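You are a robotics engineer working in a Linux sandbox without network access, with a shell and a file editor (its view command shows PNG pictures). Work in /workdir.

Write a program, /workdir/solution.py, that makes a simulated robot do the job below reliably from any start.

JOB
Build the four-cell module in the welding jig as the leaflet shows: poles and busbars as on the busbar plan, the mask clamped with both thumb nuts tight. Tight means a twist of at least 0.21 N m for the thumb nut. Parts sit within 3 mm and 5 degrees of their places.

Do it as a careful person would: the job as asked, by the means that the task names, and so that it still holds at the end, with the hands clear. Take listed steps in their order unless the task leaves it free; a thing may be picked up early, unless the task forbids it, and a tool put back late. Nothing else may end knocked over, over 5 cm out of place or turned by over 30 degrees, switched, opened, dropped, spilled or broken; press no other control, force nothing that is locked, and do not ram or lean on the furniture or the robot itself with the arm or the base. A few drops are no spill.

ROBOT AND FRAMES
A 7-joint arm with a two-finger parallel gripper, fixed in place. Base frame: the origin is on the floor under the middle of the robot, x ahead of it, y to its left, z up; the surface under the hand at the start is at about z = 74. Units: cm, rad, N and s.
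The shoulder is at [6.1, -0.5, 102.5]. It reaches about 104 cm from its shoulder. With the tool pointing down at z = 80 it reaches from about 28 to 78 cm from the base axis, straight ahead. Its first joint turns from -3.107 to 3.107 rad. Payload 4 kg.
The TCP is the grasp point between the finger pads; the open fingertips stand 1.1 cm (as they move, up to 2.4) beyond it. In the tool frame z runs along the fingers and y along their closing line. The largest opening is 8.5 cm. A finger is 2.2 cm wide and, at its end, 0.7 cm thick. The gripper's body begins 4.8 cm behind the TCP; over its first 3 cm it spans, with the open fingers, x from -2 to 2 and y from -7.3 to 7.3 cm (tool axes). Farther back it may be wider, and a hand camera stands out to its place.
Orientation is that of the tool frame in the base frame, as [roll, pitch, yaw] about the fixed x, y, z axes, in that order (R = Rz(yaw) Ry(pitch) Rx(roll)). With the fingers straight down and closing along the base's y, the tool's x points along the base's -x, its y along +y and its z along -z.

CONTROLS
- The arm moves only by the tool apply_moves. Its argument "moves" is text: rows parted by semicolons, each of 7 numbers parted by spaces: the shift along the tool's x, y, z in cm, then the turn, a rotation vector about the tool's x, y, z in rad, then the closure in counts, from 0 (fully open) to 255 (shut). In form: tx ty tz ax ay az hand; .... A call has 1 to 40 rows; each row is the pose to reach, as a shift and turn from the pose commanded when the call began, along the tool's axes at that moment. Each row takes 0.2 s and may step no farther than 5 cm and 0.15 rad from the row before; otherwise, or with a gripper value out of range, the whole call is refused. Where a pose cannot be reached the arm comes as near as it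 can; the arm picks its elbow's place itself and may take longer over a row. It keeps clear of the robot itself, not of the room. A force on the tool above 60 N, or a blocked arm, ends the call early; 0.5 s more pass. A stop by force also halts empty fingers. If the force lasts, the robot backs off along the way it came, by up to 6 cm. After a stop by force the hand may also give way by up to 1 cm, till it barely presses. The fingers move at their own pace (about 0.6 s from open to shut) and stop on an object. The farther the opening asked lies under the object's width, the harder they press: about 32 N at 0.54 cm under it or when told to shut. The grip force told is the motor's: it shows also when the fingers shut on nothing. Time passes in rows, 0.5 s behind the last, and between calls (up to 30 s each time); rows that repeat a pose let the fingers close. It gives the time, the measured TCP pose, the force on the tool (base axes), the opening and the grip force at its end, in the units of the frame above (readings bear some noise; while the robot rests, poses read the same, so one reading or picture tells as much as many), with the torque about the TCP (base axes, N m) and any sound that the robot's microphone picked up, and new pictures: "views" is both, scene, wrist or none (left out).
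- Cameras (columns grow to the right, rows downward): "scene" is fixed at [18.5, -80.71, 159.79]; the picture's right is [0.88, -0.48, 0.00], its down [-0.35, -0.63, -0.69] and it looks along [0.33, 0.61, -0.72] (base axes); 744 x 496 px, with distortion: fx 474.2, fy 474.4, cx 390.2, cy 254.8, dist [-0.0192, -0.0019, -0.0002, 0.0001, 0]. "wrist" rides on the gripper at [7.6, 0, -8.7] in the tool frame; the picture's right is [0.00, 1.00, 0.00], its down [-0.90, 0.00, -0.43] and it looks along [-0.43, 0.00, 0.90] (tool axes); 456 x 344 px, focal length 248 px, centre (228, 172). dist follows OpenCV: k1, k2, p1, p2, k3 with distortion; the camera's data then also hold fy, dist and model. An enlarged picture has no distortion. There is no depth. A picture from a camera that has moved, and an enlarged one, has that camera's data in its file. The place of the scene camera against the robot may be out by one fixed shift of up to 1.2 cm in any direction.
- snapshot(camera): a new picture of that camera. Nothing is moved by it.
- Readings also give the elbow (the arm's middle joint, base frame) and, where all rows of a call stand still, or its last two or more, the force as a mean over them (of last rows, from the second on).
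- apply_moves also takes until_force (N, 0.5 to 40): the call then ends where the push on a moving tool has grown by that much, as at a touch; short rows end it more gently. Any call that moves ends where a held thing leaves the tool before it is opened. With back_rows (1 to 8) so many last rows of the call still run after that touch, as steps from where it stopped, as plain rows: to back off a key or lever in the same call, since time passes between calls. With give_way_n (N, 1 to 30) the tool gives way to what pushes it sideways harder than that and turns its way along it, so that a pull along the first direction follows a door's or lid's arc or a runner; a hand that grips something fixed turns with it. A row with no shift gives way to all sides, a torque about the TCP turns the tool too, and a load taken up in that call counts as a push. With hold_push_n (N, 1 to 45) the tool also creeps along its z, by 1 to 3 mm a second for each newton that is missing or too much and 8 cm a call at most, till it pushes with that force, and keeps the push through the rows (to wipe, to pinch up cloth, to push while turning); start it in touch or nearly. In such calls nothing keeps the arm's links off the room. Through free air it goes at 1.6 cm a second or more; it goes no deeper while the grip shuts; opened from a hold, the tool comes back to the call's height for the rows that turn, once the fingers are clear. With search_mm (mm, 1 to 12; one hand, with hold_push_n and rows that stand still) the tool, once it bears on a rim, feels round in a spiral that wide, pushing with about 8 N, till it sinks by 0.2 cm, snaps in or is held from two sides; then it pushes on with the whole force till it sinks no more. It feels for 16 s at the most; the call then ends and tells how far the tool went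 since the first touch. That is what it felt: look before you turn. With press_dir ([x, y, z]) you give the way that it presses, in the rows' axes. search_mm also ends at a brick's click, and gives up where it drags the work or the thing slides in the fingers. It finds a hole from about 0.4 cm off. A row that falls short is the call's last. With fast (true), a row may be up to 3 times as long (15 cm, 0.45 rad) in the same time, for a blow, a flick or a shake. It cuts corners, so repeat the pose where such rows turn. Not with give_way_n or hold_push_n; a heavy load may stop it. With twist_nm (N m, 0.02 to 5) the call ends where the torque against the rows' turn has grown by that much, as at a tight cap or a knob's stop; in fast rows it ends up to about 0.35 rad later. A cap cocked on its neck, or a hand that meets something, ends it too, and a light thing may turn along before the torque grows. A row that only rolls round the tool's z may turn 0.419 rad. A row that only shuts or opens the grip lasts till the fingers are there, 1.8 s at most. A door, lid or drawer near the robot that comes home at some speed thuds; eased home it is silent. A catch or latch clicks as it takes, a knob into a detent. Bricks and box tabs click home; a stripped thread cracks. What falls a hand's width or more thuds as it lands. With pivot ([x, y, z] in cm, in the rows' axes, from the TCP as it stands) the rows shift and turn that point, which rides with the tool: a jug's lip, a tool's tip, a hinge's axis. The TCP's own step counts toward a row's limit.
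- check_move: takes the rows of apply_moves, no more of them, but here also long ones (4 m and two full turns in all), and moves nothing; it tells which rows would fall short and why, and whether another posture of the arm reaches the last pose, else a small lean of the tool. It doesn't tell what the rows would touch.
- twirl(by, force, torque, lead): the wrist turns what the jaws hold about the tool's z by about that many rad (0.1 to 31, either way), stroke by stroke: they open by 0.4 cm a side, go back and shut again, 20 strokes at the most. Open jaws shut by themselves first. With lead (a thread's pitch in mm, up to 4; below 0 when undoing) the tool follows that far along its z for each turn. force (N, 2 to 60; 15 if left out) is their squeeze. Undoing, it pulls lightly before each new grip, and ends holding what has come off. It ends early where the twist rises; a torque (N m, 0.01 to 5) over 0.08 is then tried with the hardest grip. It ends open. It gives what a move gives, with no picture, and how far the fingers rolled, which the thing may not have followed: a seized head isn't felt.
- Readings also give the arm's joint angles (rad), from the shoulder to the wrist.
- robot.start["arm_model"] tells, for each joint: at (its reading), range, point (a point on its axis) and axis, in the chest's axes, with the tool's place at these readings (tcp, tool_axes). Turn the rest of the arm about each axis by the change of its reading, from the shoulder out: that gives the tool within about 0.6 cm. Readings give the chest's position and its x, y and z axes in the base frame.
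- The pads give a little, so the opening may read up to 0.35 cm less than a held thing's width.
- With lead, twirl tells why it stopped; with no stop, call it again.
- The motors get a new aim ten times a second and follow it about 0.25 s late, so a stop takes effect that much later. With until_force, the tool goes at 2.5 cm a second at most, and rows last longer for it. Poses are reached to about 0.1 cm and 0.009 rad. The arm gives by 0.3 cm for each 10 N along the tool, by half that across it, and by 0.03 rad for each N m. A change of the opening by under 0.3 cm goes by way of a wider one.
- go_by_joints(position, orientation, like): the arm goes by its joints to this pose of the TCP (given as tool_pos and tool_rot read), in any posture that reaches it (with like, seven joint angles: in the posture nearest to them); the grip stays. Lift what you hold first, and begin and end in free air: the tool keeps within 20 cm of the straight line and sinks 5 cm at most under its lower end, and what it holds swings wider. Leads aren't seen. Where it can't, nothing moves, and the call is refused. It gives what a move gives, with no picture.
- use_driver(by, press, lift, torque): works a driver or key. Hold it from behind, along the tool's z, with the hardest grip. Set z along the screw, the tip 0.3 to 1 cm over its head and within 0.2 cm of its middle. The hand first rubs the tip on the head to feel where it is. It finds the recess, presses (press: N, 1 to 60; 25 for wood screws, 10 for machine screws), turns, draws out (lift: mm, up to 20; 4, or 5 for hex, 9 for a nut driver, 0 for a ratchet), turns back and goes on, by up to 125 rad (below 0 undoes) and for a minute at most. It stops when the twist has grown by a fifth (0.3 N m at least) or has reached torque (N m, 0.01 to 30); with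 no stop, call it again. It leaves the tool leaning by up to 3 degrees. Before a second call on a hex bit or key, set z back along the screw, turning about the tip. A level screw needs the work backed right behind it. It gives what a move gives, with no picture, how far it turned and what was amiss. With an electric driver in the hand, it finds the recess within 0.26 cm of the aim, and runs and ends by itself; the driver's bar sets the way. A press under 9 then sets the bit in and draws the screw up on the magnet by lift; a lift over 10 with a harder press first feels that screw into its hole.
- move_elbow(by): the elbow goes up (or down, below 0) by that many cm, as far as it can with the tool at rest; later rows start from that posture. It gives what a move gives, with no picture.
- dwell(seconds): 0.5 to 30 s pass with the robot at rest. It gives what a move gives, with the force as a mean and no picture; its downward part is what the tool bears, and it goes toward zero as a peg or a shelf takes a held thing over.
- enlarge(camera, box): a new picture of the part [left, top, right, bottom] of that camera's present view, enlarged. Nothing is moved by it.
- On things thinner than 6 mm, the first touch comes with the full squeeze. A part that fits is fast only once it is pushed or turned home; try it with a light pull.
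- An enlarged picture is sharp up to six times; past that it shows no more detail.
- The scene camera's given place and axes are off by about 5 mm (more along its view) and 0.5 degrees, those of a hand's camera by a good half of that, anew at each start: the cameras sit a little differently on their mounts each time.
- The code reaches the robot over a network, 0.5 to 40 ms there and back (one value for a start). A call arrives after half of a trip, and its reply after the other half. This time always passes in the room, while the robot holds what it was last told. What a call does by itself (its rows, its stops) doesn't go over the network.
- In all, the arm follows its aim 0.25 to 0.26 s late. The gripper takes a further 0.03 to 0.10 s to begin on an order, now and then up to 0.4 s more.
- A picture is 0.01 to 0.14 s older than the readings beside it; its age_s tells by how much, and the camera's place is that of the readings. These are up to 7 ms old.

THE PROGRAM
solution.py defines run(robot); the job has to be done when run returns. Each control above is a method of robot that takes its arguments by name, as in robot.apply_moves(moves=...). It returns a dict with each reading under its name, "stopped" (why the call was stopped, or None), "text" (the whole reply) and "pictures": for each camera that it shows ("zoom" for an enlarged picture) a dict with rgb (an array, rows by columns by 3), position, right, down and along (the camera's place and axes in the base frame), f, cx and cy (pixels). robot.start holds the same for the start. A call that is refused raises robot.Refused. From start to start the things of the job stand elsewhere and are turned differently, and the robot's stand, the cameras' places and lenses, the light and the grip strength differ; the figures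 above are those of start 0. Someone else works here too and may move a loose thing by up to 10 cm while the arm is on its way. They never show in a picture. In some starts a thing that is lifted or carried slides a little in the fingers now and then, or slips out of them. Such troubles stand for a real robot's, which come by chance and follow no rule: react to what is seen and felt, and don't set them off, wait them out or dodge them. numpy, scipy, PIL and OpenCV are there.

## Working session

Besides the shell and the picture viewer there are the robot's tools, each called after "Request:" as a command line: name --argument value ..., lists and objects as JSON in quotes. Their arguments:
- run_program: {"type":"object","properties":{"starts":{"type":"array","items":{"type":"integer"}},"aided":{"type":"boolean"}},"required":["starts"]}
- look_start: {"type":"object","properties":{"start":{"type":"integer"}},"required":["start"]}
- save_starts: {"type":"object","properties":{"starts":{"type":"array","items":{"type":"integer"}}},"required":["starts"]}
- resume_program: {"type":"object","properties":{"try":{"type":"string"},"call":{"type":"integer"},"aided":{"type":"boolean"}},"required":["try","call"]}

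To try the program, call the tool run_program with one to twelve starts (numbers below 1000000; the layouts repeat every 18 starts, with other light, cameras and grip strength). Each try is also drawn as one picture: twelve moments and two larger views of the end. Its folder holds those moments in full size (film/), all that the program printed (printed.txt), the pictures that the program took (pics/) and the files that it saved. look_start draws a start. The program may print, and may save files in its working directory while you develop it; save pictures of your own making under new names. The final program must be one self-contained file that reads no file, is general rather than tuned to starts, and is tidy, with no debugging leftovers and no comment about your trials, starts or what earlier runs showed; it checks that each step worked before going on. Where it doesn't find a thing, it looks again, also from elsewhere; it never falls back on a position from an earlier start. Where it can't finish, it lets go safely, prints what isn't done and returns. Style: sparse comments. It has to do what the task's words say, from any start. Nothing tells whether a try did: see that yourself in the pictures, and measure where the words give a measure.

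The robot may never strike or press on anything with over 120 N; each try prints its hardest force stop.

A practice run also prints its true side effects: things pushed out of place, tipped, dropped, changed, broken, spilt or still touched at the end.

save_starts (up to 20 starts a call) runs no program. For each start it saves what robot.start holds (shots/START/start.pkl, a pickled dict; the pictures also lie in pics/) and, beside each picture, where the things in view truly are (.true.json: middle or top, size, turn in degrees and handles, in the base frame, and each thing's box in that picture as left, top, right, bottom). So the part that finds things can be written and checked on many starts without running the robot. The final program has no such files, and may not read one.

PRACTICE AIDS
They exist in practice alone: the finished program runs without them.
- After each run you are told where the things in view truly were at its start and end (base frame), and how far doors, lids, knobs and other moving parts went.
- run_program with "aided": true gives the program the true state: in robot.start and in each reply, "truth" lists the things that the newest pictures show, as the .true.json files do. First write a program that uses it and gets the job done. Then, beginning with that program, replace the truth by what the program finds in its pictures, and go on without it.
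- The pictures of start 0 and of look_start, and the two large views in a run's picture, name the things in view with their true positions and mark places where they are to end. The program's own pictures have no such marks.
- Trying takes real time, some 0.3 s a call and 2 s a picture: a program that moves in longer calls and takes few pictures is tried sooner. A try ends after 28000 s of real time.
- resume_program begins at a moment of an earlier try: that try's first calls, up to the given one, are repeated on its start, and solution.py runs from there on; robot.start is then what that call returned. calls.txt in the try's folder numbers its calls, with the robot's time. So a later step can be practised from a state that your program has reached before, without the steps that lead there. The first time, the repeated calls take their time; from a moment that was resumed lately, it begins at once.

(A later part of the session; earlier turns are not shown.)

```bash
cd /workdir/dev; cat d_shapes.py e_find.py
```

```text
# ---------------------------------------------------------------- the things

GREEN, BLUE, RED, BLACK, CREAM, ORANGE, METAL, BRASS, COPPER, WHITE, HOLE, DARK, SHINY, EDGY, OPEN = range(15)
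CELL_SEATS = (4.62, 1.54, -1.54, -4.62)
PLATE_SEATS = (7.22, -7.22)
SLOT_SEATS = (3.08, 0.0, -3.08)
POST_SEATS = (10.76, -10.76)
POLE_ROW = 1.6
WALL_TOP, STACK_TOP, BOSS_TOP, PIN_TOP, STUD_TOP = 4.44, 11.0, 11.4, 12.0, 14.95


@functools.cache
def gripper_shape(opening, whole):
    s = Shape("hand")
    tip, y = tip_reach(opening), opening / 2
    for k in (1, -1):
        s.block([-1.1, k * y, tip - 3.8], [1.1, k * (y + 0.7), tip])
        s.block([-0.8, k * y, tip - 3.8], [0.8, k * (y + 1.4), tip - 0.7])
        s.block([-1.6, k * (y + 0.2), tip - 7], [1.6, k * (y + 3.0), tip - 3.8])
    span = 6.3 + 0.14 * opening
    s.block([-2, -span, -9.6], [2, span, -4.8])
    if whole:
        s.block([-3.8, -4.2, -20], [3.8, 4.2, -7.8])
        s.block([-5.7, -1.6, -12.4], [-3.7, 1.6, -8.5])
        s.block([3.7, -1.5, -13.3], [9.8, 1.5, -8.2])
        s.block([0, -4.6, -17.3], [7.7, 4.6, -13.3])
        s.block([-4.8, -4.8, -36], [4.8, 4.8, -20])
    return s.done()


def hand_shape(opening, whole=False):
    """The fingers and the palm; the whole hand also has the camera and the wrist."""
    return gripper_shape(round(float(opening), 1), whole)


def plain_shape(name, low, high):
    s = Shape(name)
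    s.block(low, high)
    return s.done()


def jig_shape():
    s = Shape("jig", 0.5)
    s.box([-6.7, -13.4, -1.2], [5.0, 13.4, 0], 0.05, 0.5, bottom=False)
    s.paint(METAL, [-6, 10, 0], [4.5, 13, 0], EZ, 1.5)
    s.paint(METAL, [-6, -13, 0], [4.5, -10, 0], EZ, 1.5)
    s.paint(METAL, [-1.5, -7, 0], [1.5, 7, 0], EZ, 1.5)
    for x in (-6.34, -4.39):
        s.line([x, -6.16, 0], [x, 6.16, 0], EZ, weight=0.5)
    for y in (-6.16, 6.16):
        s.line([-6.34, y, 0], [-4.39, y, 0], EZ, weight=0.5)
    for k, y in enumerate(CELL_SEATS):
        s.paint(BLACK if k % 2 else RED, [-6.1, y - 1.3, 0], [-4.6, y + 1.3, 0], EZ)
    for k in (1, -1):
        s.block([k * 3.17, -9.43, 0], [k * 3.97, 9.43, WALL_TOP])
        s.block([-3.17, k * 8.49, 0], [3.17, k * 9.43, WALL_TOP])
        s.paint(CREAM, [k * 3.5, -9, WALL_TOP], [k * 3.5, 9, WALL_TOP], EZ, 1)
        s.paint(CREAM, [-3, k * 8.96, WALL_TOP], [3, k * 8.96, WALL_TOP], EZ, 1)
        s.line([k * 3.97, -9.43, WALL_TOP], [k * 3.97, 9.43, WALL_TOP], EZ, k * EX, 0.1)
        s.line([-3.97, k * 9.43, WALL_TOP], [3.97, k * 9.43, WALL_TOP], EZ, k * EY, 0.1)
        s.line([-3.17, k * 8.49, WALL_TOP], [3.17, k * 8.49, WALL_TOP], EZ, -k * EY, 0.1)
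        for m in (1, -1):
            s.line([k * 3.97, m * 9.43, 0], [k * 3.97, m * 9.43, WALL_TOP], k * EX, m * EY, 0.1)
            s.line([k * 3.17, m * 5.95, WALL_TOP], [k * 3.17, m * 8.49, WALL_TOP], EZ, -k * EX, 0.1)
            for near, far in ((0.22, 2.86), (3.3, 5.95)):
                s.block([k * 2.77, m * near, 0], [k * 3.17, m * far, WALL_TOP])
                s.line([k * 2.77, m * near, WALL_TOP], [k * 2.77, m * far, WALL_TOP], EZ, -k * EX, 0.08)
                s.line([k * 2.77, m * near, 0], [k * 2.77, m * near, WALL_TOP], -k * EX, -m * EY, 0.06, 0.5)
                s.line([k * 2.77, m * far, 0], [k * 2.77, m * far, WALL_TOP], -k * EX, m * EY, 0.06, 0.5)
        s.rod(0, k * POST_SEATS[0], 0, 12.5, 0.88, 0.7)
        s.rod(0, k * POST_SEATS[0], 12.5, STUD_TOP, 0.375)
    return s.done()


def rack_shape():
    s = Shape("rack", 1.0)
    s.box([-10.98, -11.48, -0.8], [10.98, 11.48, 0], 0.15, bottom=False)
    s.paint(METAL, [-10.5, -11, 0], [10.5, 11, 0], EZ, 2.5)
    pockets = [(-6, y, 1.42) for y in (-7.5, -2.5, 2.5, 7.5)] + [(6, y, 1.27) for y in (3.5, 8.5)]
    for x, y, half in pockets + [(6, y, 0.2) for y in (-1.3, -5.1, -8.9)]:
        for k in (1, -1):
            s.box([x - 2.38, y + k * half, 0], [x + 2.38, y + k * (half + 0.5), 2.2], 0.05, 0.2, bottom=False)
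    return s.done()


PEDESTALS = ((-4, 7.5), (-4, 0), (-4, -7.5), (-9, 7.5), (-9, 0))


def tray_shape():
    s = Shape("tray", 1.0)
    s.box([-13.48, -12.48, -0.8], [13.48, 12.48, 0], 0.15, bottom=False)
    s.paint(METAL, [-13, -12, 0], [13, 12, 0], EZ, 2.5)
    for x, y in PEDESTALS:
        s.block([x - 0.7, y - 1.8, 0], [x + 0.7, y + 1.8, 1.0])
    return s.done()


def sign_shape(name, width, height):
    """A board that leans back by 30 degrees: x runs up its face from the lower edge, z out of it."""
    s = Shape(name, 1.2)
    y = width / 2
    s.block([0, -y, -8], [height, y, 0])
    s.line([0, -y, 0], [0, y, 0], EZ, -EX)
    s.paint(WHITE, [0.6, -y, 0], [0.6, y, 0], EZ, 3)
    s.paint(GREEN, [-1.2, -y, 1.2], [-1.2, y, 1.2], EZ, 3)
    for k in (1, -1):
        s.line([0, k * y, 0], [height, k * y, 0], EZ, k * EY)
        s.paint(WHITE, [0, k * (y - 0.6), 0], [height, k * (y - 0.6), 0], EZ, 2)
        s.paint(GREEN, [-1, k * (y + 1.2), 0], [7, k * (y + 1.2), 0], EZ, 0.8)
    return s.done()


def upright_shape(name, thickness, width, height, colour, radius):
    s = Shape(name)
    x, y = thickness / 2, width / 2
    s.box([-x, -y, 0], [x, y, height], radius)
    for k in (1, -1):
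        s.paint(colour, [k * x, 0.2 - y, 0.2], [k * x, y - 0.2, height - 0.2], k * EX, 1.8)
        if thickness > 1:
            s.paint(colour, [0.2 - x, k * y, 0.2], [x - 0.2, k * y, height - 2], k * EY, 1.3)
            s.rod(0, k * POLE_ROW, height, BOSS_TOP, 0.54, 0.5, 0.5)
            s.rod(0, k * POLE_ROW, BOSS_TOP, PIN_TOP, 0.25, 0.5, 0)
    return s


def cell_shape():
    s = upright_shape("cell", 2.7, 5.4, STACK_TOP, BLUE, 0.17)
    s.line([-1.23, 0.48, STACK_TOP], [1.23, 0.48, STACK_TOP], EZ)
    s.paint(BLUE, [-1.1, -2.5, 0], [1.1, 2.5, 0], -EZ, 1.3)
    for k in (1, -1):
        s.paint(RED, [k * 0.9, 0.6, STACK_TOP], [k * 0.9, 2.5, STACK_TOP], EZ)
    s.paint(RED, [-0.7, 2.7, 9.7], [0.7, 2.7, 10.5], EY)
    return s.done()


def plate_shape():
    s = upright_shape("end plate", 2.4, 6.2, STACK_TOP, BLACK, 0.12)
    s.paint(BLACK, [-1, -2.9, 0], [1, 2.9, 0], -EZ, 1.3)
    s.paint(BLACK, [-1, -0.8, STACK_TOP], [1, 0.8, STACK_TOP], EZ, 0.9)
    for k, normal in itertools.product((1, -1), (EZ, EX, -EX)):
        s.paint(BRASS, [0, k * POLE_ROW - 0.3, 11.35], [0, k * POLE_ROW + 0.3, 11.35], normal, 0.3)
    return s.done()


def separator_shape():
    s = upright_shape("separator", 0.3, 6.2, 9.8, CREAM, 0.03)
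    s.paint(CREAM, [0, -3, 9.8], [0, 3, 9.8], EZ, 1.5)
    for k in (1, -1):
        s.paint(CREAM, [0, k * 3.1, 4.5], [0, k * 3.1, 9.6], k * EY, 1.7)
    return s.done()


def pole_places():
    return [np.array([x, y, 0]) for x in CELL_SEATS + PLATE_SEATS for y in (POLE_ROW, -POLE_ROW)]


def cover_shape():
    s = Shape("cover")
    s.box([-8.4, -2.7, 0], [8.4, 2.7, 0.4], 0.02)
    for z, normal in ((0.4, EZ), (0, -EZ)):
        for place in pole_places():
            s.ring(place + z * EZ, 0.65, normal, -1, 8)
        s.paint(ORANGE, [-8.4, -0.6, z], [8.4, 0.6, z], normal, 0.8)
        for y in (-2.45, 2.45):
            s.paint(ORANGE, [-8.4, y, z], [8.4, y, z], normal, 1.5)
    return s.done()


def mask_shape():
    s = Shape("mask")
    s.box([-12.2, -2.7, 1.3], [12.2, 2.7, 1.9], 0.02)
    s.block([-7.8, -2.15, 0], [7.8, 2.15, 1.3])
    for place in pole_places():
        s.ring(place + 1.9 * EZ, 0.4, EZ, -1, 8)
        s.paint(HOLE, place + 1.9 * EZ, place + 1.9 * EZ, EZ)
    for x in POST_SEATS:
        s.ring(np.array([x, 0, 1.9]), 0.43, EZ, -1, 10)
    for k in (1, -1):
        s.paint(METAL, [0, -0.8, 1.9], [k * 9.6, 0.8, 1.9], EZ, 1.6)
        s.paint(METAL, [k * 8.5, -2.7, 1.9], [k * 12.2, 2.7, 1.9], EZ, 2.4)
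    return s.done()


def busbar_shape(name, length, span, colour, sleeve):
    s = Shape(name, 0.25)
    s.box([-length / 2, -0.9, 0], [length / 2, 0.9, 0.15], 0.02)
    s.block([-0.445, -0.9, 0.15], [0.445, 0.9, 1.1])
    for k in (1, -1):
        for z, normal in ((0.15, EZ), (0, -EZ)):
            s.ring(np.array([k * span, 0, z]), 0.36, normal, -1, 10)
            for y in (-0.62, 0.62):
                s.paint(colour, [k * 0.6, y, z], [k * length / 2, y, z], normal, 0.5)
        s.line([k * 0.445, -0.9, 1.13], [k * 0.445, 0.9, 1.13], EZ, k * EX, 0.44)
        s.paint(sleeve, [k * 0.445, -0.8, 0.3], [k * 0.445, 0.8, 0.8], k * EX, 0.4)
        arch = [(0.445, 0.15), (0.445, 0.69), (0.36, 0.95), (0.15, 1.11), (-0.15, 1.11), (-0.36, 0.95),
                (-0.445, 0.69), (-0.445, 0.15)]
        for (x0, z0), (x1, z1) in zip(arch, arch[1:]):
            s.line([x0, k * 0.9, z0], [x1, k * 0.9, z1], k * EY, unit([z1 - z0, 0, x0 - x1]), weight=0.7)
    s.paint(sleeve, [-0.3, -0.8, 1.1], [0.3, 0.8, 1.1], EZ, 0.35)
    return s.done()


def nut_shape():
    """A knurled head on a narrow collar."""
    s = Shape("thumb nut", 0.25)
    s.rod(0, 0, 0.6, 1.68, 1.37, 1, 0)
    s.rod(0, 0, 0, 0.6, 0.89, 1, 0)
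    s.ring(1.68 * EZ, 1.32, EZ, 1, 24)
    s.ring(0.6 * EZ, 1.36, -EZ, 1, 24)
    s.ring(0 * EZ, 0.89, -EZ, 1, 18)
    for z, normal in ((1.68, EZ), (0, -EZ)):
        s.ring(z * EZ, 0.42, normal, -1, 12)
    for out in (heading(k * PI / 4) for k in range(8)):
        for place, normal in ((0.9 * out + 1.68 * EZ, EZ), (0.66 * out, -EZ), (1.37 * out + 1.14 * EZ, out)):
            s.paint(BRASS, place, place, normal)
    return s.done()


TABLE, DOT = plain_shape("table", [-100, -120, -20], [100, 120, 0]), plain_shape("dot", [-0.01] * 3, [0.01] * 3)
WALL, PADS = plain_shape("wall", [-150, 0, -80], [150, 20, 150]), plain_shape("pads", [-1.1, -5, -3.8], [1.1, 5, 0])
JIG, RACK, TRAY = jig_shape(), rack_shape(), tray_shape()
LEAFLET, PLAN = sign_shape("leaflet", 42, 30), sign_shape("plan", 30, 21.2)
CELL, PLATE, SEPARATOR = cell_shape(), plate_shape(), separator_shape()
COVER, MASK, NUT = cover_shape(), mask_shape(), nut_shape()
LINK = busbar_shape("link busbar", 4.68, 1.54, SHINY, SHINY)
RED_BAR = busbar_shape("red end busbar", 4.15, 1.3, COPPER, RED)
BLACK_BAR = busbar_shape("black end busbar", 4.15, 1.3, COPPER, DARK)
BUSBARS = (RED_BAR, BLACK_BAR, LINK)
STOCK = {CELL: 4, PLATE: 2, COVER: 1, SEPARATOR: 3, MASK: 1, NUT: 2, RED_BAR: 1, BLACK_BAR: 1, LINK: 3}


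# ---------------------------------------------------------------- finding things

TABLE_COLOUR = np.array([81.5, 118, 100])
GOOD_FIT = 0.42
HALF_TURN = pose(rotation=rot(PI * EZ))
UPRIGHT, ON_FACE, ON_EDGE, LEANING = (rot(v) for v in (0 * EZ, PI / 2 * EY, PI / 2 * EX, -PI / 3 * EY))
ROLLED = [UPRIGHT, rot(0.85 * EX), ON_EDGE, rot(PI * EX)]
ASKEW = [rot(angle * axis) for axis in (EX, EY) for angle in (0.3, 0.6, 0.95, 1.28)]
END_OVER_END = pose(STACK_TOP * EZ, rot(PI * EX))
TWINS = {JIG: [HALF_TURN], PLATE: [END_OVER_END], CELL: [HALF_TURN, END_OVER_END, END_OVER_END @ HALF_TURN]}

# How to look for a shape: the colour at its middle, the ways it may rest, the heights above the table that it
# may rest at, and the steps of the search in place and in yaw.
Look = collections.namedtuple("Look", "colour rests levels step yaw_step")
LOOKS = {
    JIG: Look(None, [UPRIGHT], (0,), 2, 0.15),
    RACK: Look(METAL, [UPRIGHT], (0,), 2, 0.1),
    TRAY: Look(METAL, [UPRIGHT], (0,), 2, 0.1),
    LEAFLET: Look(None, [LEANING], (-3.6,), 1.6, 0.08),
    PLAN: Look(None, [LEANING], (-3.6,), 1.6, 0.1),
    CELL: Look(BLUE, [UPRIGHT, ON_FACE, ON_EDGE], (0, 1), 1, 0.26),
    PLATE: Look(BLACK, [UPRIGHT, ON_FACE, ON_EDGE], (0, 1), 1, 0.26),
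    SEPARATOR: Look(CREAM, [UPRIGHT, ON_FACE], (0, 0.8), 1, 0.2),
    COVER: Look(ORANGE, [UPRIGHT], (0.4, 1.8), 1, 0.1),
    MASK: Look(METAL, [UPRIGHT], (0.6,), 1, 0.07),
    NUT: Look(BRASS, ROLLED, (0, 0.8), 0.7, 0.5),
    LINK: Look(EDGY, ROLLED, (0, 0.8, 1.8), 0.5, 0.26),
    RED_BAR: Look(COPPER, ROLLED, (0, 0.8, 1.8), 0.5, 0.26),
    BLACK_BAR: Look(COPPER, ROLLED, (0, 0.8, 1.8), 0.5, 0.26),
}


def balance(views):
    """Takes the green of the table as the reference for all colours."""
    pixels = np.vstack([view.rgb[::4, ::4].reshape(-1, 3) for view in views]).astype(float)
    red, green, blue = pixels.T
    table = (green > 1.2 * red) & (green > 1.05 * blue) & (green > 40)
    if table.sum() < 500:
        raise Trouble("the table is not in sight")
    View.gain = TABLE_COLOUR / np.median(pixels[table], axis=0)


def ramp(value, zero, one):
    return np.clip((value - zero) / (one - zero), 0, 1)


def colour_maps(view):
    """For each colour how well each pixel matches it; the layer OPEN tells where the hand is not in the way."""
    if "colours" not in view.cache:
        rgb = (cv2.GaussianBlur(view.rgb, (0, 0), 0.5) * View.gain).astype(np.float32)
        light = rgb.max(2)
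        warm, cool = (np.log((rgb[..., k] + 8) / (rgb[..., 1] + 8)) for k in (0, 2))
        grey = ramp(np.abs(warm), 0.16, 0.08)
        glare = ramp(view.rgb[..., 0].astype(np.float32), 205, 235)
        maps = [None] * (OPEN + 1)
        maps[GREEN] = ramp(warm, -0.15, -0.25) * ramp(cool, 0.06, -0.02)
        maps[BLUE] = ramp(cool, 0.08, 0.2) * ramp(warm, -0.15, -0.3)
        maps[RED] = ramp(warm, 0.22, 0.4) * ramp(cool / np.maximum(warm, 0.1), -0.6, -0.35)
        maps[BLACK] = ramp(light, 100, 55) * ramp(warm, -0.27, -0.16) * ramp(warm, 0.45, 0.25) * ramp(cool, 0.2, 0.1)
        maps[CREAM] = grey * ramp(cool, -0.025, -0.055) * ramp(cool, -0.26, -0.18) * ramp(light, 40, 65)
        maps[ORANGE] = ramp(warm, 0.25, 0.4) * ramp(cool, -0.15, -0.3)
        maps[METAL] = grey * ramp(np.abs(cool), 0.12, 0.06) * ramp(light, 45, 80)
        maps[BRASS] = ramp(cool, -0.2, -0.36) * ramp(warm, -0.25, -0.1) * ramp(warm / np.minimum(cool, -0.1), -0.75, -0.5)
        maps[BRASS] = np.maximum(maps[BRASS], 0.5 * glare * ramp(warm, 0.2, 0.1))
        maps[COPPER] = np.maximum(ramp(warm, 0.08, 0.2) * ramp(cool, -0.03, -0.12), 0.8 * glare * ramp(cool, 0.08, 0.02))
        maps[WHITE] = grey * ramp(np.abs(cool + 0.03), 0.16, 0.1) * ramp(light, 90, 130)
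        maps[HOLE] = ramp(light / cv2.dilate(light, np.ones((7, 7), np.uint8)), 0.85, 0.6)
        maps[DARK] = ramp(light, 150, 90) * ramp(np.abs(warm), 0.3, 0.2)
        maps[SHINY] = np.maximum(maps[METAL], 0.7 * maps[GREEN])
        steps = cv2.morphologyEx(view.smooth(), cv2.MORPH_GRADIENT, np.ones((7, 7), np.uint8))
        maps[EDGY] = ramp(steps.max(2), 10, 30)
        grid = np.stack(np.meshgrid(*(np.arange(2, n, 4.0) for n in view.size)), -1)
        far = view.eye + 30 * view.rays(grid.reshape(-1, 2))
        free = ~blocked(far, view.eye, hand_shape(view.opening), view.tool, 0.1).reshape(grid.shape[:2])
        maps[OPEN] = cv2.resize(free.astype(np.float32), tuple(view.size), interpolation=cv2.INTER_NEAREST)
        view.cache["colours"] = np.round(255 * np.stack(maps)).astype(np.uint8).reshape(len(maps), -1)
    return view.cache["colours"]


def edge_maps(view, blur):
    """The picture's edges as doubled-angle vectors, spread by so many pixels."""
    if "edges" not in view.cache:
        dx, dy = (cv2.Sobel(view.smooth(), cv2.CV_32F, k, 1 - k, scale=1 / 8) for k in (1, 0))
        doubled = np.sum(dx * dx - dy * dy, 2) + 2j * np.sum(dx * dy, 2)
        strength = np.sqrt(np.abs(doubled)).astype(np.float32)
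        angle = np.angle(doubled) / 2
        grid = np.stack(np.meshgrid(*(np.arange(n) for n in view.size)), -1)
        step = np.stack([np.cos(angle), np.sin(angle)], -1)
        crest = (strength >= sample(strength, grid + step)) & (strength > sample(strength, grid - step))
        view.cache["edges"] = (crest * ramp(strength, 1.5, 6) * np.exp(2j * angle)).astype(np.complex64)
    if blur not in view.cache:
        pair = view.cache["edges"].view(np.float32).reshape(view.size[1], view.size[0], 2)
        view.cache[blur] = (cv2.GaussianBlur(pair, (0, 0), blur) * (2.5 * blur)).view(np.complex64).ravel()
    return view.cache[blur]


def look_up(view, local):
    """Flat pixel indices of points in the camera's frame, and how far each can be seen."""
    scale = np.float32(view.f) / np.maximum(local[..., 2], 1)
    u, v = (np.floor(local[..., k] * scale + np.float32(view.centre[k] + 0.5)).astype(np.int32) for k in (0, 1))
    inside = (u >= 0) & (u < view.size[0]) & (v >= 0) & (v < view.size[1]) & (local[..., 2] > 3)
    index = (v * view.size[0] + u) * inside
    return index, inside & (colour_maps(view)[OPEN][index] > 0)


def votes(points, views, colour, screens=()):
    """The share of views in which each point shows that colour."""
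    total, count = 0, 0.5
    for view in views:
        index, seen = look_up(view, apply(inv(view.pose), points))
        for body in screens:
            seen[seen] = ~blocked(points[seen], view.eye, body.shape, body.T, 0.0)
        total, count = total + seen * (colour_maps(view)[colour][index] / 255), count + seen
    return total / count


def thinned(rows, count):
    return rows[np.random.default_rng(0).permutation(len(rows))[:count]].astype(np.float32)


def rate(shape, poses, views, spread, count=60):
    """How well the shape, at each of many poses, explains the colours and the edges in the views."""
    spots = thinned(shape.spots, count)
    rows = thinned(shape.rows[(shape.rows[:, 13] >= 0.5) & (shape.rows[:, 14] == 0)], count)
    corners = rows[:, :3] - 0.3 * rows[:, 12:13] * (rows[:, 6:9] + rows[:, 9:12])
    colours = spots[:, 6].astype(int)
    sums = np.zeros((4, len(poses)))
    for view in views:
        local = (inv(view.pose) @ poses).astype(np.float32)
        middle = local[:, :3, :3] @ shape.middle + local[:, :3, 3]
        near = np.all(np.abs(middle[:, :2]) < middle[:, 2:] * view.size / 2 / view.f + shape.radius * 0.6, axis=1)
        if not near.any():
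            continue
        R, t = local[near, :3, :3].transpose(0, 2, 1), local[near, None, :3, 3]
        eye = -np.einsum("nij,nj->ni", R, t[:, 0])
        distance = np.linalg.norm(middle[near], axis=1)[:, None].astype(np.float32)

        def facing(points, normals):
            return (eye @ normals.T - np.sum(points * normals, 1)) / distance

        index, seen = look_up(view, spots[:, :3] @ R + t)
        weight = seen * ramp(facing(spots[:, :3], spots[:, 3:6]), 0.05, 0.4)
        sums[0, near] += np.sum(weight * colour_maps(view)[colours, index], 1) / 255
        sums[1, near] += weight.sum(1)

        points, tangents = corners @ R + t, rows[:, 3:6] @ R
        index, seen = look_up(view, points)
        a, b = facing(corners, rows[:, 6:9]), facing(corners, rows[:, 9:12])
        crease = (np.minimum(a, b) > 0) & (np.sum(rows[:, 6:9] * rows[:, 9:12], 1) < 0.9)
        weight = seen * (np.maximum(a, b) > 0.1) * np.where(crease, np.float32(0.3), np.float32(1))
        along = tangents[..., :2] * points[..., 2:] - points[..., :2] * tangents[..., 2:]
        along = along[..., 0] - 1j * along[..., 1]
        blur = float(np.clip(np.round(spread * view.f / np.median(distance)), 1, 9))
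        match = -(edge_maps(view, blur)[index] * along ** 2).real / (np.abs(along) ** 2 + 1e-6)
        sums[2, near] += np.sum(weight * np.clip(match, 0, 1), 1)
        sums[3, near] += weight.sum(1)
    return sums[0] / (sums[1] + 0.1 * len(spots)), sums[2] / (sums[3] + 0.1 * len(rows))


def merit(shape, poses, views, spread, count=60):
    colour, edges = rate(shape, poses, views, spread, count)
    return colour * (0.15 + edges)


def placed(shape, middles, rotations):
    poses = np.tile(np.eye(4), (len(middles), 1, 1))
    poses[:, :3, :3] = rotations
    poses[:, :3, 3] = middles - poses[:, :3, :3] @ shape.middle
    return poses


def climb(shape, T, views, sizes, rounds=5):
    """Improves a pose by trying random changes of shrinking size."""
    random = np.random.default_rng(1)
    for shrink in 0.68 ** np.arange(rounds):
        change = random.normal(size=(90, 6)) * sizes * shrink
        change[0] = 0
        poses = placed(shape, apply(T, shape.middle) + change[:, :3],
                       Rotation.from_rotvec(change[:, 3:]).as_matrix() @ T[:3, :3])
        scores = merit(shape, poses, views, 0.6 * sizes[0] * shrink ** 0.5, 110)
        best = np.argsort(-scores)[:6]
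        T = placed(shape, apply(T, shape.middle) + change[best, :3].mean(0, keepdims=True),
                   rot(change[best, 3:].mean(0)) @ T[:3, :3])[0]
    return T, scores[best].mean()


def colour_share(body, views, scene):
    """How much of what should be seen of the body shows its colours."""
    spots = body.shape.spots
    total, count = 0.0, 0.5 + 0.02 * len(spots)
    for view in views:
        T = body.seen_from(view)
        points, normals = apply(T, spots[:, :3]), spots[:, 3:6] @ T[:3, :3].T
        weight = ramp(np.sum(unit(view.eye - points) * normals, 1), 0.05, 0.4)
        weight *= in_sight(points, view, [other for other in scene if other is not body])
        index = look_up(view, apply(inv(view.pose), points))[0]
        total += weight @ colour_maps(view)[spots[:, 6].astype(int), index] / 255
        count += weight.sum()
    return total / count


def settle(body, views, scene, reaches=(0.5, 0.25, 0.12), slack=FREE):
    """Fits the body's edges, level if that does as well; its score then also reflects its colours."""
    shape, scene = body.shape, [other for other in scene if other is not body]
    fit([body], views, scene, reaches, slack)
    twins = [Body(shape, body.T @ twin) for twin in TWINS.get(shape, ()) if (body.T @ twin)[2, 2] > -0.9]
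    for twin in twins:
        fit([twin], views, scene, reaches[-1:], slack)
    if twins:
        best = max([body] + twins, key=lambda twin: colour_share(twin, views, scene)
                   + (twin.score - 0.4) * min(twin.evidence / (body.evidence + 3), 1.2))
        if best is not body:
            body.T = best.T
            fit([body], views, scene, reaches[1:], slack)
    if shape is NUT:
        for centre in (0.84, 1.14):
            twin = Body(NUT, body.T @ pose(2 * centre * EZ, rot(PI * EX)))
            fit([twin], views, scene, reaches, FREE)
            if twin.score > body.score + 0.04:
                body.T, body.score = twin.T, twin.score
                break
    k = np.argmax(np.abs(body.T[2, :3]))
    tilt = aligning(body.T[:3, k] * np.sign(body.T[2, k]), EZ)
    if np.linalg.norm(tilt) < min(0.9 / shape.radius, 0.4):
        slotted = (shape, k) == (SEPARATOR, 2)
        level = Body(shape, turned(body.T, tilt * (not slotted), body.middle))
        tops = [other.T[2, 3] + rise for other in scene if other.shape in (TABLE, JIG, RACK, TRAY)
                for rise in ((0, 1) if other.shape is TRAY else (0,))]
        drop = min([top - lowest(shape, level.T) for top in tops] + [1], key=abs)
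        borne = abs(drop) < 0.45 and shape in STOCK
        level.T[2, 3] += drop * (abs(drop) < 0.45)
        fit([level], views, scene, reaches[1:],
            (RESTING if borne else LEVEL) + slotted * np.array([0, 0, 0, 0.06, 0.06, 0]))
        if level.score > body.score - (0.07 if borne else 0.04):
            body.T, body.score = level.T, level.score
    share = colour_share(body, views, scene)
    if shape in (RED_BAR, BLACK_BAR):
        rival = Body(BLACK_BAR if shape is RED_BAR else RED_BAR, body.T)
        fits = share > colour_share(rival, views, scene)
        share = max(share, 0.35) * fits
    body.score *= share ** 0.5


def between_pads(shape, poses, opening):
    """For each pose in the tool frame, whether the pads could hold the part there."""
    return clearance(shape, poses, [Body(PADS, pose(tip_reach(opening) * EZ))]) < -0.1


def slid_poses(shape, T, view, square):
    """The likeliest poses, in the tool frame, of a part that may have slid or swung between the pads."""
    pads = (tip_reach(view.opening) - 1) * EZ
    rolls = (0,) if square else np.arange(-3, 4) * 0.08
    swung = [turned(turned(T, roll * EX, pads), pitch * EY, pads) for pitch in np.arange(-12, 13) * 0.06 for roll in rolls]
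    shifts = np.array(list(itertools.product(np.arange(-7, 8) * 0.3, [0], np.arange(-3, 12) * 0.3)))
    poses = np.repeat(swung, len(shifts), 0)
    poses[:, :3, 3] += np.tile(shifts, (len(swung), 1))
    poses = poses[between_pads(shape, poses, view.opening)]
    poses = poses[np.argsort(-merit(shape, view.tool @ poses, [view], 0.2, 120))]
    best = list(poses[np.abs(poses[:, :3, :3] - T[:3, :3]).max((1, 2)) < 0.01][:3])
    for P in poses[:200]:
        if len(best) < 7 and all(np.dot(gap(P, other), (1, 4)) > 0.7 for other in best):
            best.append(P)
    return best


def levelled(T, height=None):
    """The nearest upright pose."""
    position = T[:3, 3] if height is None else [T[0, 3], T[1, 3], height]
    return pose(position, rot(aligning(T[:3, 2], EZ)) @ T[:3, :3])


def skyline(places, ground, bodies):
    """How high above the table the bodies stand at each place."""
    heights = np.zeros(len(places))
    for body in bodies:
        blocks, up = body.shape.blocks, body.T[2, :3] + 1e-9
        start = apply(inv(body.T), np.column_stack([places, np.full(len(places), ground)]))[:, None] - blocks[:, :3]
        a, b = (-blocks[:, 3:6] - start) / up, (blocks[:, 3:6] - start) / up
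        enter, leave = np.minimum(a, b).max(2), np.maximum(a, b).min(2)
        heights = np.maximum(heights, np.max(leave * (enter < leave), axis=1))
    return heights


def seed_poses(shape, views, places, ground, obstacles, tumbled):
    """Likely poses of the shape, the likeliest first. One that has tumbled may lean, or lie on top of things."""
    look = LOOKS[shape]
    parts = [body for body in obstacles if body.shape in STOCK]
    ways = list(itertools.product(look.rests, look.levels))
    if tumbled:
        tops = skyline(places, ground, obstacles)
        ways = list(itertools.product(ASKEW + [rot(2.7 * EY)] * (shape in BUSBARS), (0.4,)))
        ways += itertools.product(look.rests + ASKEW[::2], [np.where(tops > 1.1, tops, -10)])
    seeds = []
    for rest, level in ways:
        span = 0.7 if rest is LEANING else PI / 2 if rest is UPRIGHT else PI
        yaws = Rotation.from_rotvec(np.arange(-span, span - 0.01, look.yaw_step)[:, None] * EZ).as_matrix()
        height = ground + level + np.abs(rest[2]) @ (shape.high - shape.low) / 2
        middles = np.column_stack([places, np.broadcast_to(height, len(places))])
        middles = middles[middles[:, 2] > ground - 3]
        dots = placed(DOT, middles, UPRIGHT)
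        middles = middles[(clearance(DOT, dots, obstacles, 0) > -0.5) & (clearance(DOT, dots, parts, 1) > 0.2)]
        if look.colour is not None:
            around = [0.9 * heading(k * PI / 4) - 0.3 * EZ for k in range(8)] if look.colour == COPPER else [0]
            vote = np.max([votes(middles + step, views, look.colour, parts) for step in around], axis=0)
            keep = np.argsort(-vote)[:4000 if look.colour in (METAL, EDGY) else 700]
            middles = middles[keep[vote[keep] > (0.1 if look.colour == BLUE else 0.3)]]
        seeds.append(placed(shape, np.repeat(middles, len(yaws), 0), np.tile(yaws @ rest, (len(middles), 1, 1))))
    seeds = np.concatenate(seeds)
    for count, keep in ((20, 10000), (70, 2500)):
        scores = np.concatenate([merit(shape, part, views, 0.6 * look.step, count)
                                 for part in np.array_split(seeds, len(seeds) // 5000 + 1)])
        seeds = seeds[np.argsort(-scores)[:keep]]
    return seeds[clearance(shape, seeds, obstacles, 0) > -0.5 - 0.5 * look.step]


def overlaps(body, others):
    thickness = np.min(body.shape.high - body.shape.low)
    return any(clearance(body.shape, body.T, [other])[0] < -min(0.5, thickness / 3 if other.shape is body.shape else 1)
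               for other in others)


def seek(shape, count, views, places, ground, scene, good=GOOD_FIT, tumbled=False, doubts=()):
    """Up to so many bodies of this shape, with their middles near some of the places (x, y).

    Where a part was looked for in vain before (`doubts`), it takes a clearer fit.
    """
    step, yaw_step = LOOKS[shape].step, LOOKS[shape].yaw_step
    obstacles = [body for body in scene if body.shape is not TABLE]
    seeds = seed_poses(shape, views, places, ground, obstacles, tumbled)
    tilt = 0.02 if step > 1 else 0.1 if tumbled else 0.07
    sizes = np.r_[0.6 * step, 0.6 * step, 0.3, tilt, tilt, 0.5 * yaw_step]
    found, tried = [], []
    while len(found) < count:
        climbed = []
        while len(seeds) and len(climbed) < 10:
            climbed.append(climb(shape, seeds[0], views, sizes))
            middles = seeds[:, :3, :3] @ shape.middle + seeds[:, :3, 3]
            alike = np.abs(np.einsum("nij,ij->nj", seeds[:, :3, :3], seeds[0, :3, :3]))[:, 2 * (shape is NUT):].min(1) > 0.85
            seeds = seeds[(np.linalg.norm(middles - middles[0], axis=1) > 2.2 * step) | ~alike]
        for T, _ in sorted(climbed, key=lambda pair: -pair[1])[:5]:
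            tried.append(Body(shape, T))
            settle(tried[-1], views, scene + found, (0.6 * step, 0.3 * step, 0.12))
            if any(doubt.shape is shape and np.linalg.norm(doubt.middle - tried[-1].middle) < 1.5 for doubt in doubts):
                tried[-1].score -= 0.12
        tried = [body for body in tried if body.score > good and not overlaps(body, obstacles + found)]
        if not tried:
            return found and found + seek(shape, count - len(found), views, places, ground, scene + found, good,
                                          tumbled, doubts)
        found.append(max(tried, key=lambda body: body.score))
        tried.remove(found[-1])
        seeds = seeds[clearance(shape, seeds, found[-1:], 0) > -0.1]
    return found
```

```bash
cd /workdir/dev; cat f_bench.py g_move.py
```

```text
# ---------------------------------------------------------------- what stands on the table

TABLE_HEIGHT = 74.0
BESIDE_JIG = {TRAY: (-3.5, -30.5, -0.4), RACK: (-2.5, 30, -0.4)}


class Bench:
    """The fixtures and the parts, where they were last seen."""

    def __init__(self):
        self.table = Body(TABLE, pose([50, 0, TABLE_HEIGHT]))
        self.jig = self.tray = self.rack = self.border = None
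        self.fixtures, self.loose, self.mounted, self.doubts = [self.table], [], [], []

    @property
    def ground(self):
        return self.table.T[2, 3]

    def scene(self, but=None):
        return [body for body in self.fixtures + self.loose + self.mounted if body is not but]

    def inset(self, places):
        """How far within the table's border each place lies."""
        sides = unit(np.roll(self.border, -1, 0) - self.border)
        within = places[:, None] - self.border
        return np.min(sides[:, 0] * within[..., 1] - sides[:, 1] * within[..., 0], axis=1)

    def places(self, step, centre=None, radius=None, beyond=1.5):
        """A grid of places on the table, or on the part of it round a centre."""
        low, high = self.border.min(0) - beyond, self.border.max(0) + beyond
        grid = np.stack(np.meshgrid(*(np.arange(a, b, step) for a, b in zip(low, high))), -1).reshape(-1, 2)
        if centre is None:
            centre, radius = np.zeros(2), 93 + beyond
        grid = grid[np.linalg.norm(grid - centre[:2], axis=1) < radius]
        return grid[self.inset(grid) > -beyond]

    def align(self, bodies, views, reaches, slack, good):
        """Fits fixtures together with the camera's seat on the hand, from other guesses too if the jig fits badly."""
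        guess, poses = View.fix, [body.T for body in bodies]
        for shift in (0 * EX, 0.6 * EX, -0.6 * EX, 0.6 * EY, -0.6 * EY):
            View.fix = shifted(guess, shift)
            for body, T in zip(bodies, poses):
                body.T = T
            fit(bodies, views, self.scene(), reaches, slack, calibrate=True)
            if self.jig.score > good:
                return
        View.fix = np.eye(4)
        raise Trouble("the jig is not clearly in sight")

    def find_fixtures(self, views):
        balance(views)
        self.fixtures, self.loose = [self.table], []
        grid = np.array(list(itertools.product(range(10, 96), range(-90, 91), [self.ground])))
        green = (votes(grid, views, GREEN) > 0.55).reshape(86, 181).astype(np.uint8)
        green = cv2.morphologyEx(green, cv2.MORPH_OPEN, np.ones((3, 3), np.uint8)).ravel() > 0
        self.border = cv2.convexHull(grid[green, :2].astype(np.float32))[:, 0].astype(float)
        found = seek(JIG, 1, views, self.places(2), self.ground, [], 0.2)
        if not found:
            raise Trouble("the jig is not in sight")
        self.jig = Body(JIG, levelled(found[0].T, self.ground + 1.2))
        self.align([self.jig], views, (2, 1.4, 1, 0.5, 0.25), LEVEL, 0.5)
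        self.tray, self.rack = (Body(shape, self.jig.T @ pose(place)) for shape, place in BESIDE_JIG.items())
        self.fixtures = [self.table, self.jig, self.tray, self.rack]
        for body in (self.tray, self.rack):
            fit([body], views, self.fixtures, (1.5, 0.7, 0.3), LEVEL)
            if body.score < 0.4:
                for found in seek(body.shape, 1, views, self.places(2), self.ground, self.scene(body), 0.3):
                    body.T = levelled(found.T, self.ground + 0.8)
        fit(self.fixtures[1:], views, self.fixtures, (0.5, 0.25), LEVEL, calibrate=True)
        for shape, side in ((LEAFLET, 1), (PLAN, -1)):
            places = self.places(LOOKS[shape].step, beyond=20)
            behind, left = (places - self.jig.T[:2, 3] - [10, -10]).T
            self.fixtures += seek(shape, 1, views, places[(behind > 0) & (side * left > 0)], self.ground, self.fixtures, 0.3)
        # The table stands with its left end to a wall.
        self.fixtures.append(Body(WALL, pose([0, self.border[:, 1].max() + 2.5, self.ground])))

    def exposure(self, body, views):
        """The largest share of the body that one of the views shows."""
        points = apply(body.T, body.shape.spots[:, :3])
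        return max(in_sight(points, view, self.scene(body)).mean() for view in views)

    def confirm(self, body, views):
        """Refits the body to fresh views; tells whether it is still there."""
        near = climb(body.shape, body.T, views, np.array([0.6, 0.6, 0.05, 0.02, 0.02, 0.15]))[0]
        tries = [Body(body.shape, T) for T in (body.T.copy(), near)]
        for fresh in tries:
            settle(fresh, views, self.scene(body), slack=np.array([0.5, 0.5, 0.15, 0.06, 0.06, 0.1]))
        fresh = tries[int(tries[1].score > tries[0].score + 0.05)]
        if body.shape is NUT:
            fresh.T[:3, :3] = rot(aligning(body.T[:3, 2], fresh.T[:3, 2])) @ body.T[:3, :3]
        if fresh.score >= GOOD_FIT:
            body.T, body.score = fresh.T, fresh.score
        return fresh.score >= GOOD_FIT

    def review(self, views, bodies):
        """Forgets those of the bodies that the views should show and do not."""
        for body in list(bodies):
            if self.exposure(body, views) > 0.6 and not self.confirm(body, views):
                self.forget(body)

    def mount(self, body):
        self.loose.remove(body)
        self.mounted.append(body)
        if body.shape is not NUT:
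            body.T = body.seat

    def forget(self, body):
        self.loose.remove(body)
        self.doubts.append(body)

    def missing(self, shape):
        return STOCK[shape] - sum(body.shape is shape for body in self.loose + self.mounted)

    def lacking(self, shapes):
        return [shape for shape in shapes if self.missing(shape) > 0]

    def find_parts(self, shapes, views, centre=None, radius=None, tumbled=False, beyond=1.5):
        """Looks for those parts of these shapes that are not accounted for."""
        for shape in self.lacking(shapes):
            places = self.places(LOOKS[shape].step, centre, radius, beyond)
            self.loose += seek(shape, self.missing(shape), views, places, self.ground, self.scene(),
                               GOOD_FIT + 0.05 * tumbled, tumbled, self.doubts)


# ---------------------------------------------------------------- moving about and looking

CRUISE = 19.0


class Mover:
    """Takes the hand across the table, clear of what stands there, and keeps the bench up to date."""

    def __init__(self, robot):
        self.robot, self.arm, self.bench = robot, Arm(robot), Bench()
        self.held = None

    def room(self, poses, opening, held=None, but=None):
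        """The gap that the hand and what it holds leave at each of the poses."""
        scene = self.bench.scene(but)
        gaps = clearance(hand_shape(opening, True), poses, scene)
        return gaps if held is None else np.minimum(gaps, clearance(held.shape, poses @ held.T, scene))

    def way_up(self, T, opening, held=None, but=None):
        """A path from T to the height at which the hand crosses the table, or None."""
        low = lowest(hand_shape(opening, True), T)
        if held is not None:
            low = min(low, lowest(held.shape, T @ held.T))
        rise = self.bench.ground + CRUISE - low
        if rise <= 0:
            return [T]
        inward = -self.arm.outward(T[:3, 3])
        ways = [[rise * EZ]] + [[min(first, rise) * EZ, rise * EZ + back * inward]
                                for back in (4, 8, 13, 18) for first in (12, 7, 3, 0.5)]
        ways.insert(5, [rise * T[:3, 2] / min(T[2, 2], -0.5)])
        ways += [[rise * EZ + back * inward] for back in (6, 12, -6)]
        best, best_gap = None, -0.15
        for way in ways:
            path = [T] + [shifted(T, shift) for shift in way]
            if all(self.arm.reaches(P) for P in path[1:]):
                poses = dense(path)
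                gaps = self.room(poses, opening, held, but)
                wanted = np.minimum(gaps[0] + 0.08 * np.arange(len(poses)), 1.2)
                if np.all(gaps >= wanted - 0.05):
                    return path
                if gaps.min() - min(gaps[0], 0.3) > best_gap:
                    best, best_gap = path, gaps.min() - min(gaps[0], 0.3)
        return best

    def check_hold(self):
        held = self.held
        if held is not None and (self.arm.width < 0.6 * held.reading - 0.05 or "left" in (self.arm.reply["stopped"] or "")):
            self.held = None
            raise Trouble("the %s slipped out of the fingers" % held.shape.name, apply(self.arm.aim @ held.T, held.shape.middle))

    def go(self, path, speed=3.5, **options):
        """Follows a path; anything but the touch that was asked for is trouble."""
        done = self.arm.follow(path, speed, **options)
        self.check_hold()
        if not done and not options:
            reason = self.arm.reply["stopped"]
            if reason:
                self.arm.follow([T for T in self.arm.trail[::-1] if gap(T, self.arm.aim)[0] < 8], 1.0)
            raise Trouble("the arm was stopped: %s" % (reason or "out of reach"))
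        return done

    def untwist(self):
        """Lifts the hand well clear, as far as the joints allow, and restores the arm's usual posture."""
        arm, ground = self.arm, self.bench.ground
        up = self.way_up(arm.aim, arm.width, self.held) or [arm.aim]
        arm.follow(up + [shifted(up[-1], 6 * EZ)] * arm.reaches(shifted(up[-1], 6 * EZ)))
        out = unit(arm.outward(arm.aim[:3, 3]) * [1, 0.5, 0] + 0.5 * EX)
        arm.untwist(arm.shoulder * [1, 1, 0] + 42 * out + (ground + 42) * EZ)
        self.check_hold()

    def travel(self, T):
        arm, opening = self.arm, self.arm.width
        if arm.twisted():
            self.untwist()
        up, down = (self.way_up(P, opening, self.held) for P in (arm.aim, T))
        if down is None:
            raise Trouble("there is no free way to the place")
        up = up or [arm.aim, backed(arm.aim, 10)]
        spin = arm.present_spin()
        spin += wrap(arm.spin(up[-1]) - spin)
        routes = []
        for bow in ((0, 0), (0, 4), (-6, 2), (-6, 8), (6, 4), (-14, 6), (-14, 14)):
            path = arm.arc(up[-1], down[-1], spin, arm.spin(down[-1]), bow)
            merit_ = min(self.room(np.array(path), opening, self.held).min(), 1.8)
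            routes.append((merit_ - 2 * (not all(arm.reaches(P) for P in path[:-1])), path))
            if routes[-1][0] >= 1.8:
                break
        merit_, path = max(routes, key=lambda route: round(route[0], 1))
        if merit_ < -1.7:
            raise Trouble("there is no free way across the table")
        self.go(up[1:] + path + down[-2::-1])

    def picture(self, target=None, radius=None):
        """The wrist camera's whole view, or the part of it round a point."""
        if target is None:
            return View(self.robot.snapshot(camera="wrist")["pictures"]["wrist"], self.arm.width)
        whole = self.robot.start["pictures"]["wrist"]
        size = np.array(whole["rgb"].shape[1::-1])
        local = apply(inv(self.arm.measured() @ CAMERA_MOUNT @ View.fix), target)
        half = np.clip(radius / local[2] * whole["f"] / size[1], 1 / 12, 0.5) * size
        centre = np.clip(local[:2] / local[2] * whole["f"] + size / 2, half, size - half)
        box = np.round(np.r_[centre - half, centre + half]).astype(int).tolist()
        return View(self.robot.enlarge(camera="wrist", box=box)["pictures"]["zoom"], self.arm.width)

    def viewpoint(self, target, distance, spin, slant=(0, 0)):
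        """A tool pose from which the camera looks at the target; slant leans the tool outward and to the left."""
        out = self.arm.outward(target)
        for farther, more in itertools.product((0, 5, 10), (0, 0.2, -0.2, 0.4, 0.6)):
            z = unit(-EZ + (slant[0] + more) * out + slant[1] * np.cross(EZ, out))
            T = self.arm.with_spin(target - 18 * z, z, spin)
            T = shifted(T, target - apply(T @ CAMERA_MOUNT, (distance + farther) * unit([0, -0.12, 1])))
            if self.arm.allows(T, 0.5) and self.room(T[None], MAX_OPENING)[0] > 2.5 and self.way_up(T, MAX_OPENING):
                return T
        return None

    def look_round(self, target, distance, stations, shots):
        """Pictures from several sides; a station is (spin, slant) and a shot is (point, radius)."""
        if abs(stations[0][0] - self.arm.present_spin()) > abs(stations[-1][0] - self.arm.present_spin()):
            stations = stations[::-1]
        views = []
        for spin, slant in stations:
            T = self.viewpoint(target, distance, spin, slant)
            if T is not None:
                self.travel(T)
                self.arm.rest()
                views += [self.picture(*shot) for shot in shots]
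        return views

    def survey(self, radius=46, turn=0.0):
        """Pictures of the whole table, in two sweeps that look opposite ways."""
        arm = self.arm
        sweeps = [[(angle, PI / 2 + turn) for angle in (1.0, 0.6, 0.15, -0.3, -0.75)],
                  [(angle, -PI / 2 + turn) for angle in (-1.15, -0.7, -0.25, 0.2, 0.65)]]
        views = []
        for angle, spin in sum(sweeps[::-1] if arm.present_spin() < 0 else sweeps, []):
            centre = np.r_[arm.shoulder[:2], self.bench.ground + 39]
            poses = np.array([arm.with_spin(centre + radius * heading(share * angle), -EZ, spin) for share in (1, 0.85, 0.7)])
            self.travel(poses[np.argmax(np.minimum(self.room(poses, MAX_OPENING), 1))])
            views.append(self.picture())
        return views

    def calibrate(self, overview):
        """Fixes the jig's place and the camera's seat on the hand from close views of the jig."""
        bench = self.bench
        middle = apply(bench.jig.T, [-0.5, 0, 4])
        stations = [(-2.2, (0.3, 0)), (-1.3, (0, 0.4)), (-0.4, (-0.15, -0.3)), (0.4, (0.45, 0)), (1.3, (0, -0.4)),
                    (2.2, (0, 0.25))]
        views = self.look_round(middle, 29, stations, [(middle, 12)])
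        bench.align([bench.jig, bench.tray, bench.rack], views + overview, (1.2, 0.7, 0.4, 0.2, 0.12, 0.1),
                    LEVEL + [0, 0, 0.3, 0, 0, 0], 0.54)
        bench.table.T[2, 3] = bench.jig.T[2, 3] - 1.2
        bench.tray.T[2, 3] = bench.rack.T[2, 3] = bench.ground + 0.8

    def look_again(self, place, distance=30, reach=28):
        """Looks at a part of the table from all round, forgets what has gone and finds what is missing."""
        bench = self.bench
        self.arm.set_opening(MAX_OPENING)
        middle = np.r_[place[:2], bench.ground + 4]
        stations = [(-2.2, (0.3, 0)), (-0.8, (0, 0.25)), (0.8, (0, -0.25)), (2.2, (0.1, 0))]
        views = self.look_round(middle, distance, stations, [()])
        if views:
            bench.review(views, [body for body in bench.loose if np.linalg.norm((body.middle - middle)[:2]) < 16])
            for tumbled, radius in itertools.product((False, True), sorted({14, reach})):
                bench.find_parts(STOCK, views, middle, radius, tumbled, 4)

    def search_table(self, shapes, closely=False):
        """Looks for missing parts all over the table: from high up and then, if need be, patch by patch."""
        bench = self.bench
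        self.arm.set_opening(MAX_OPENING)
        views = self.survey(52, 0.5)
        bench.review(views, [body for body in bench.loose if body.shape not in BUSBARS])
        for tumbled in (False, True):
            bench.find_parts(STOCK, views, tumbled=tumbled, beyond=4)
        patches = list(bench.places(20, beyond=-4)) * closely
        while patches and bench.lacking(shapes):
            patches.sort(key=lambda patch: -np.linalg.norm(patch - self.arm.aim[:2, 3]))
            self.look_again(patches.pop(), 26, 16)

    def take_stock(self):
        bench = self.bench
        self.arm.set_opening(MAX_OPENING)
        views = self.survey(turn=0.2 * self.setbacks)
        bench.find_fixtures(views)
        bench.find_parts([CELL, PLATE], views)
        self.calibrate(views)
        bench.find_parts([COVER, MASK, NUT], views)
        for holder, place, shapes in ((bench.rack, [6, -5, 5], [SEPARATOR]), (bench.tray, [-6.5, 0, 0.7], BUSBARS)):
            middle = apply(holder.T, place)
            close = self.look_round(middle, 27, [(-1.4, (0, 0)), (0.1, (0.25, 0)), (1.5, (0, 0))], [(middle, 13)])
            bench.find_parts(shapes, close, middle, 13)
        bench.find_parts([CELL, PLATE, COVER, MASK], views, tumbled=True)
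        for holder, shapes in ((bench.rack, (SEPARATOR, CELL, PLATE)), (bench.tray, BUSBARS + (NUT, COVER))):
            if bench.lacking(shapes):
                self.look_again(holder.middle)
        if bench.lacking(STOCK):
            self.search_table(STOCK)
```

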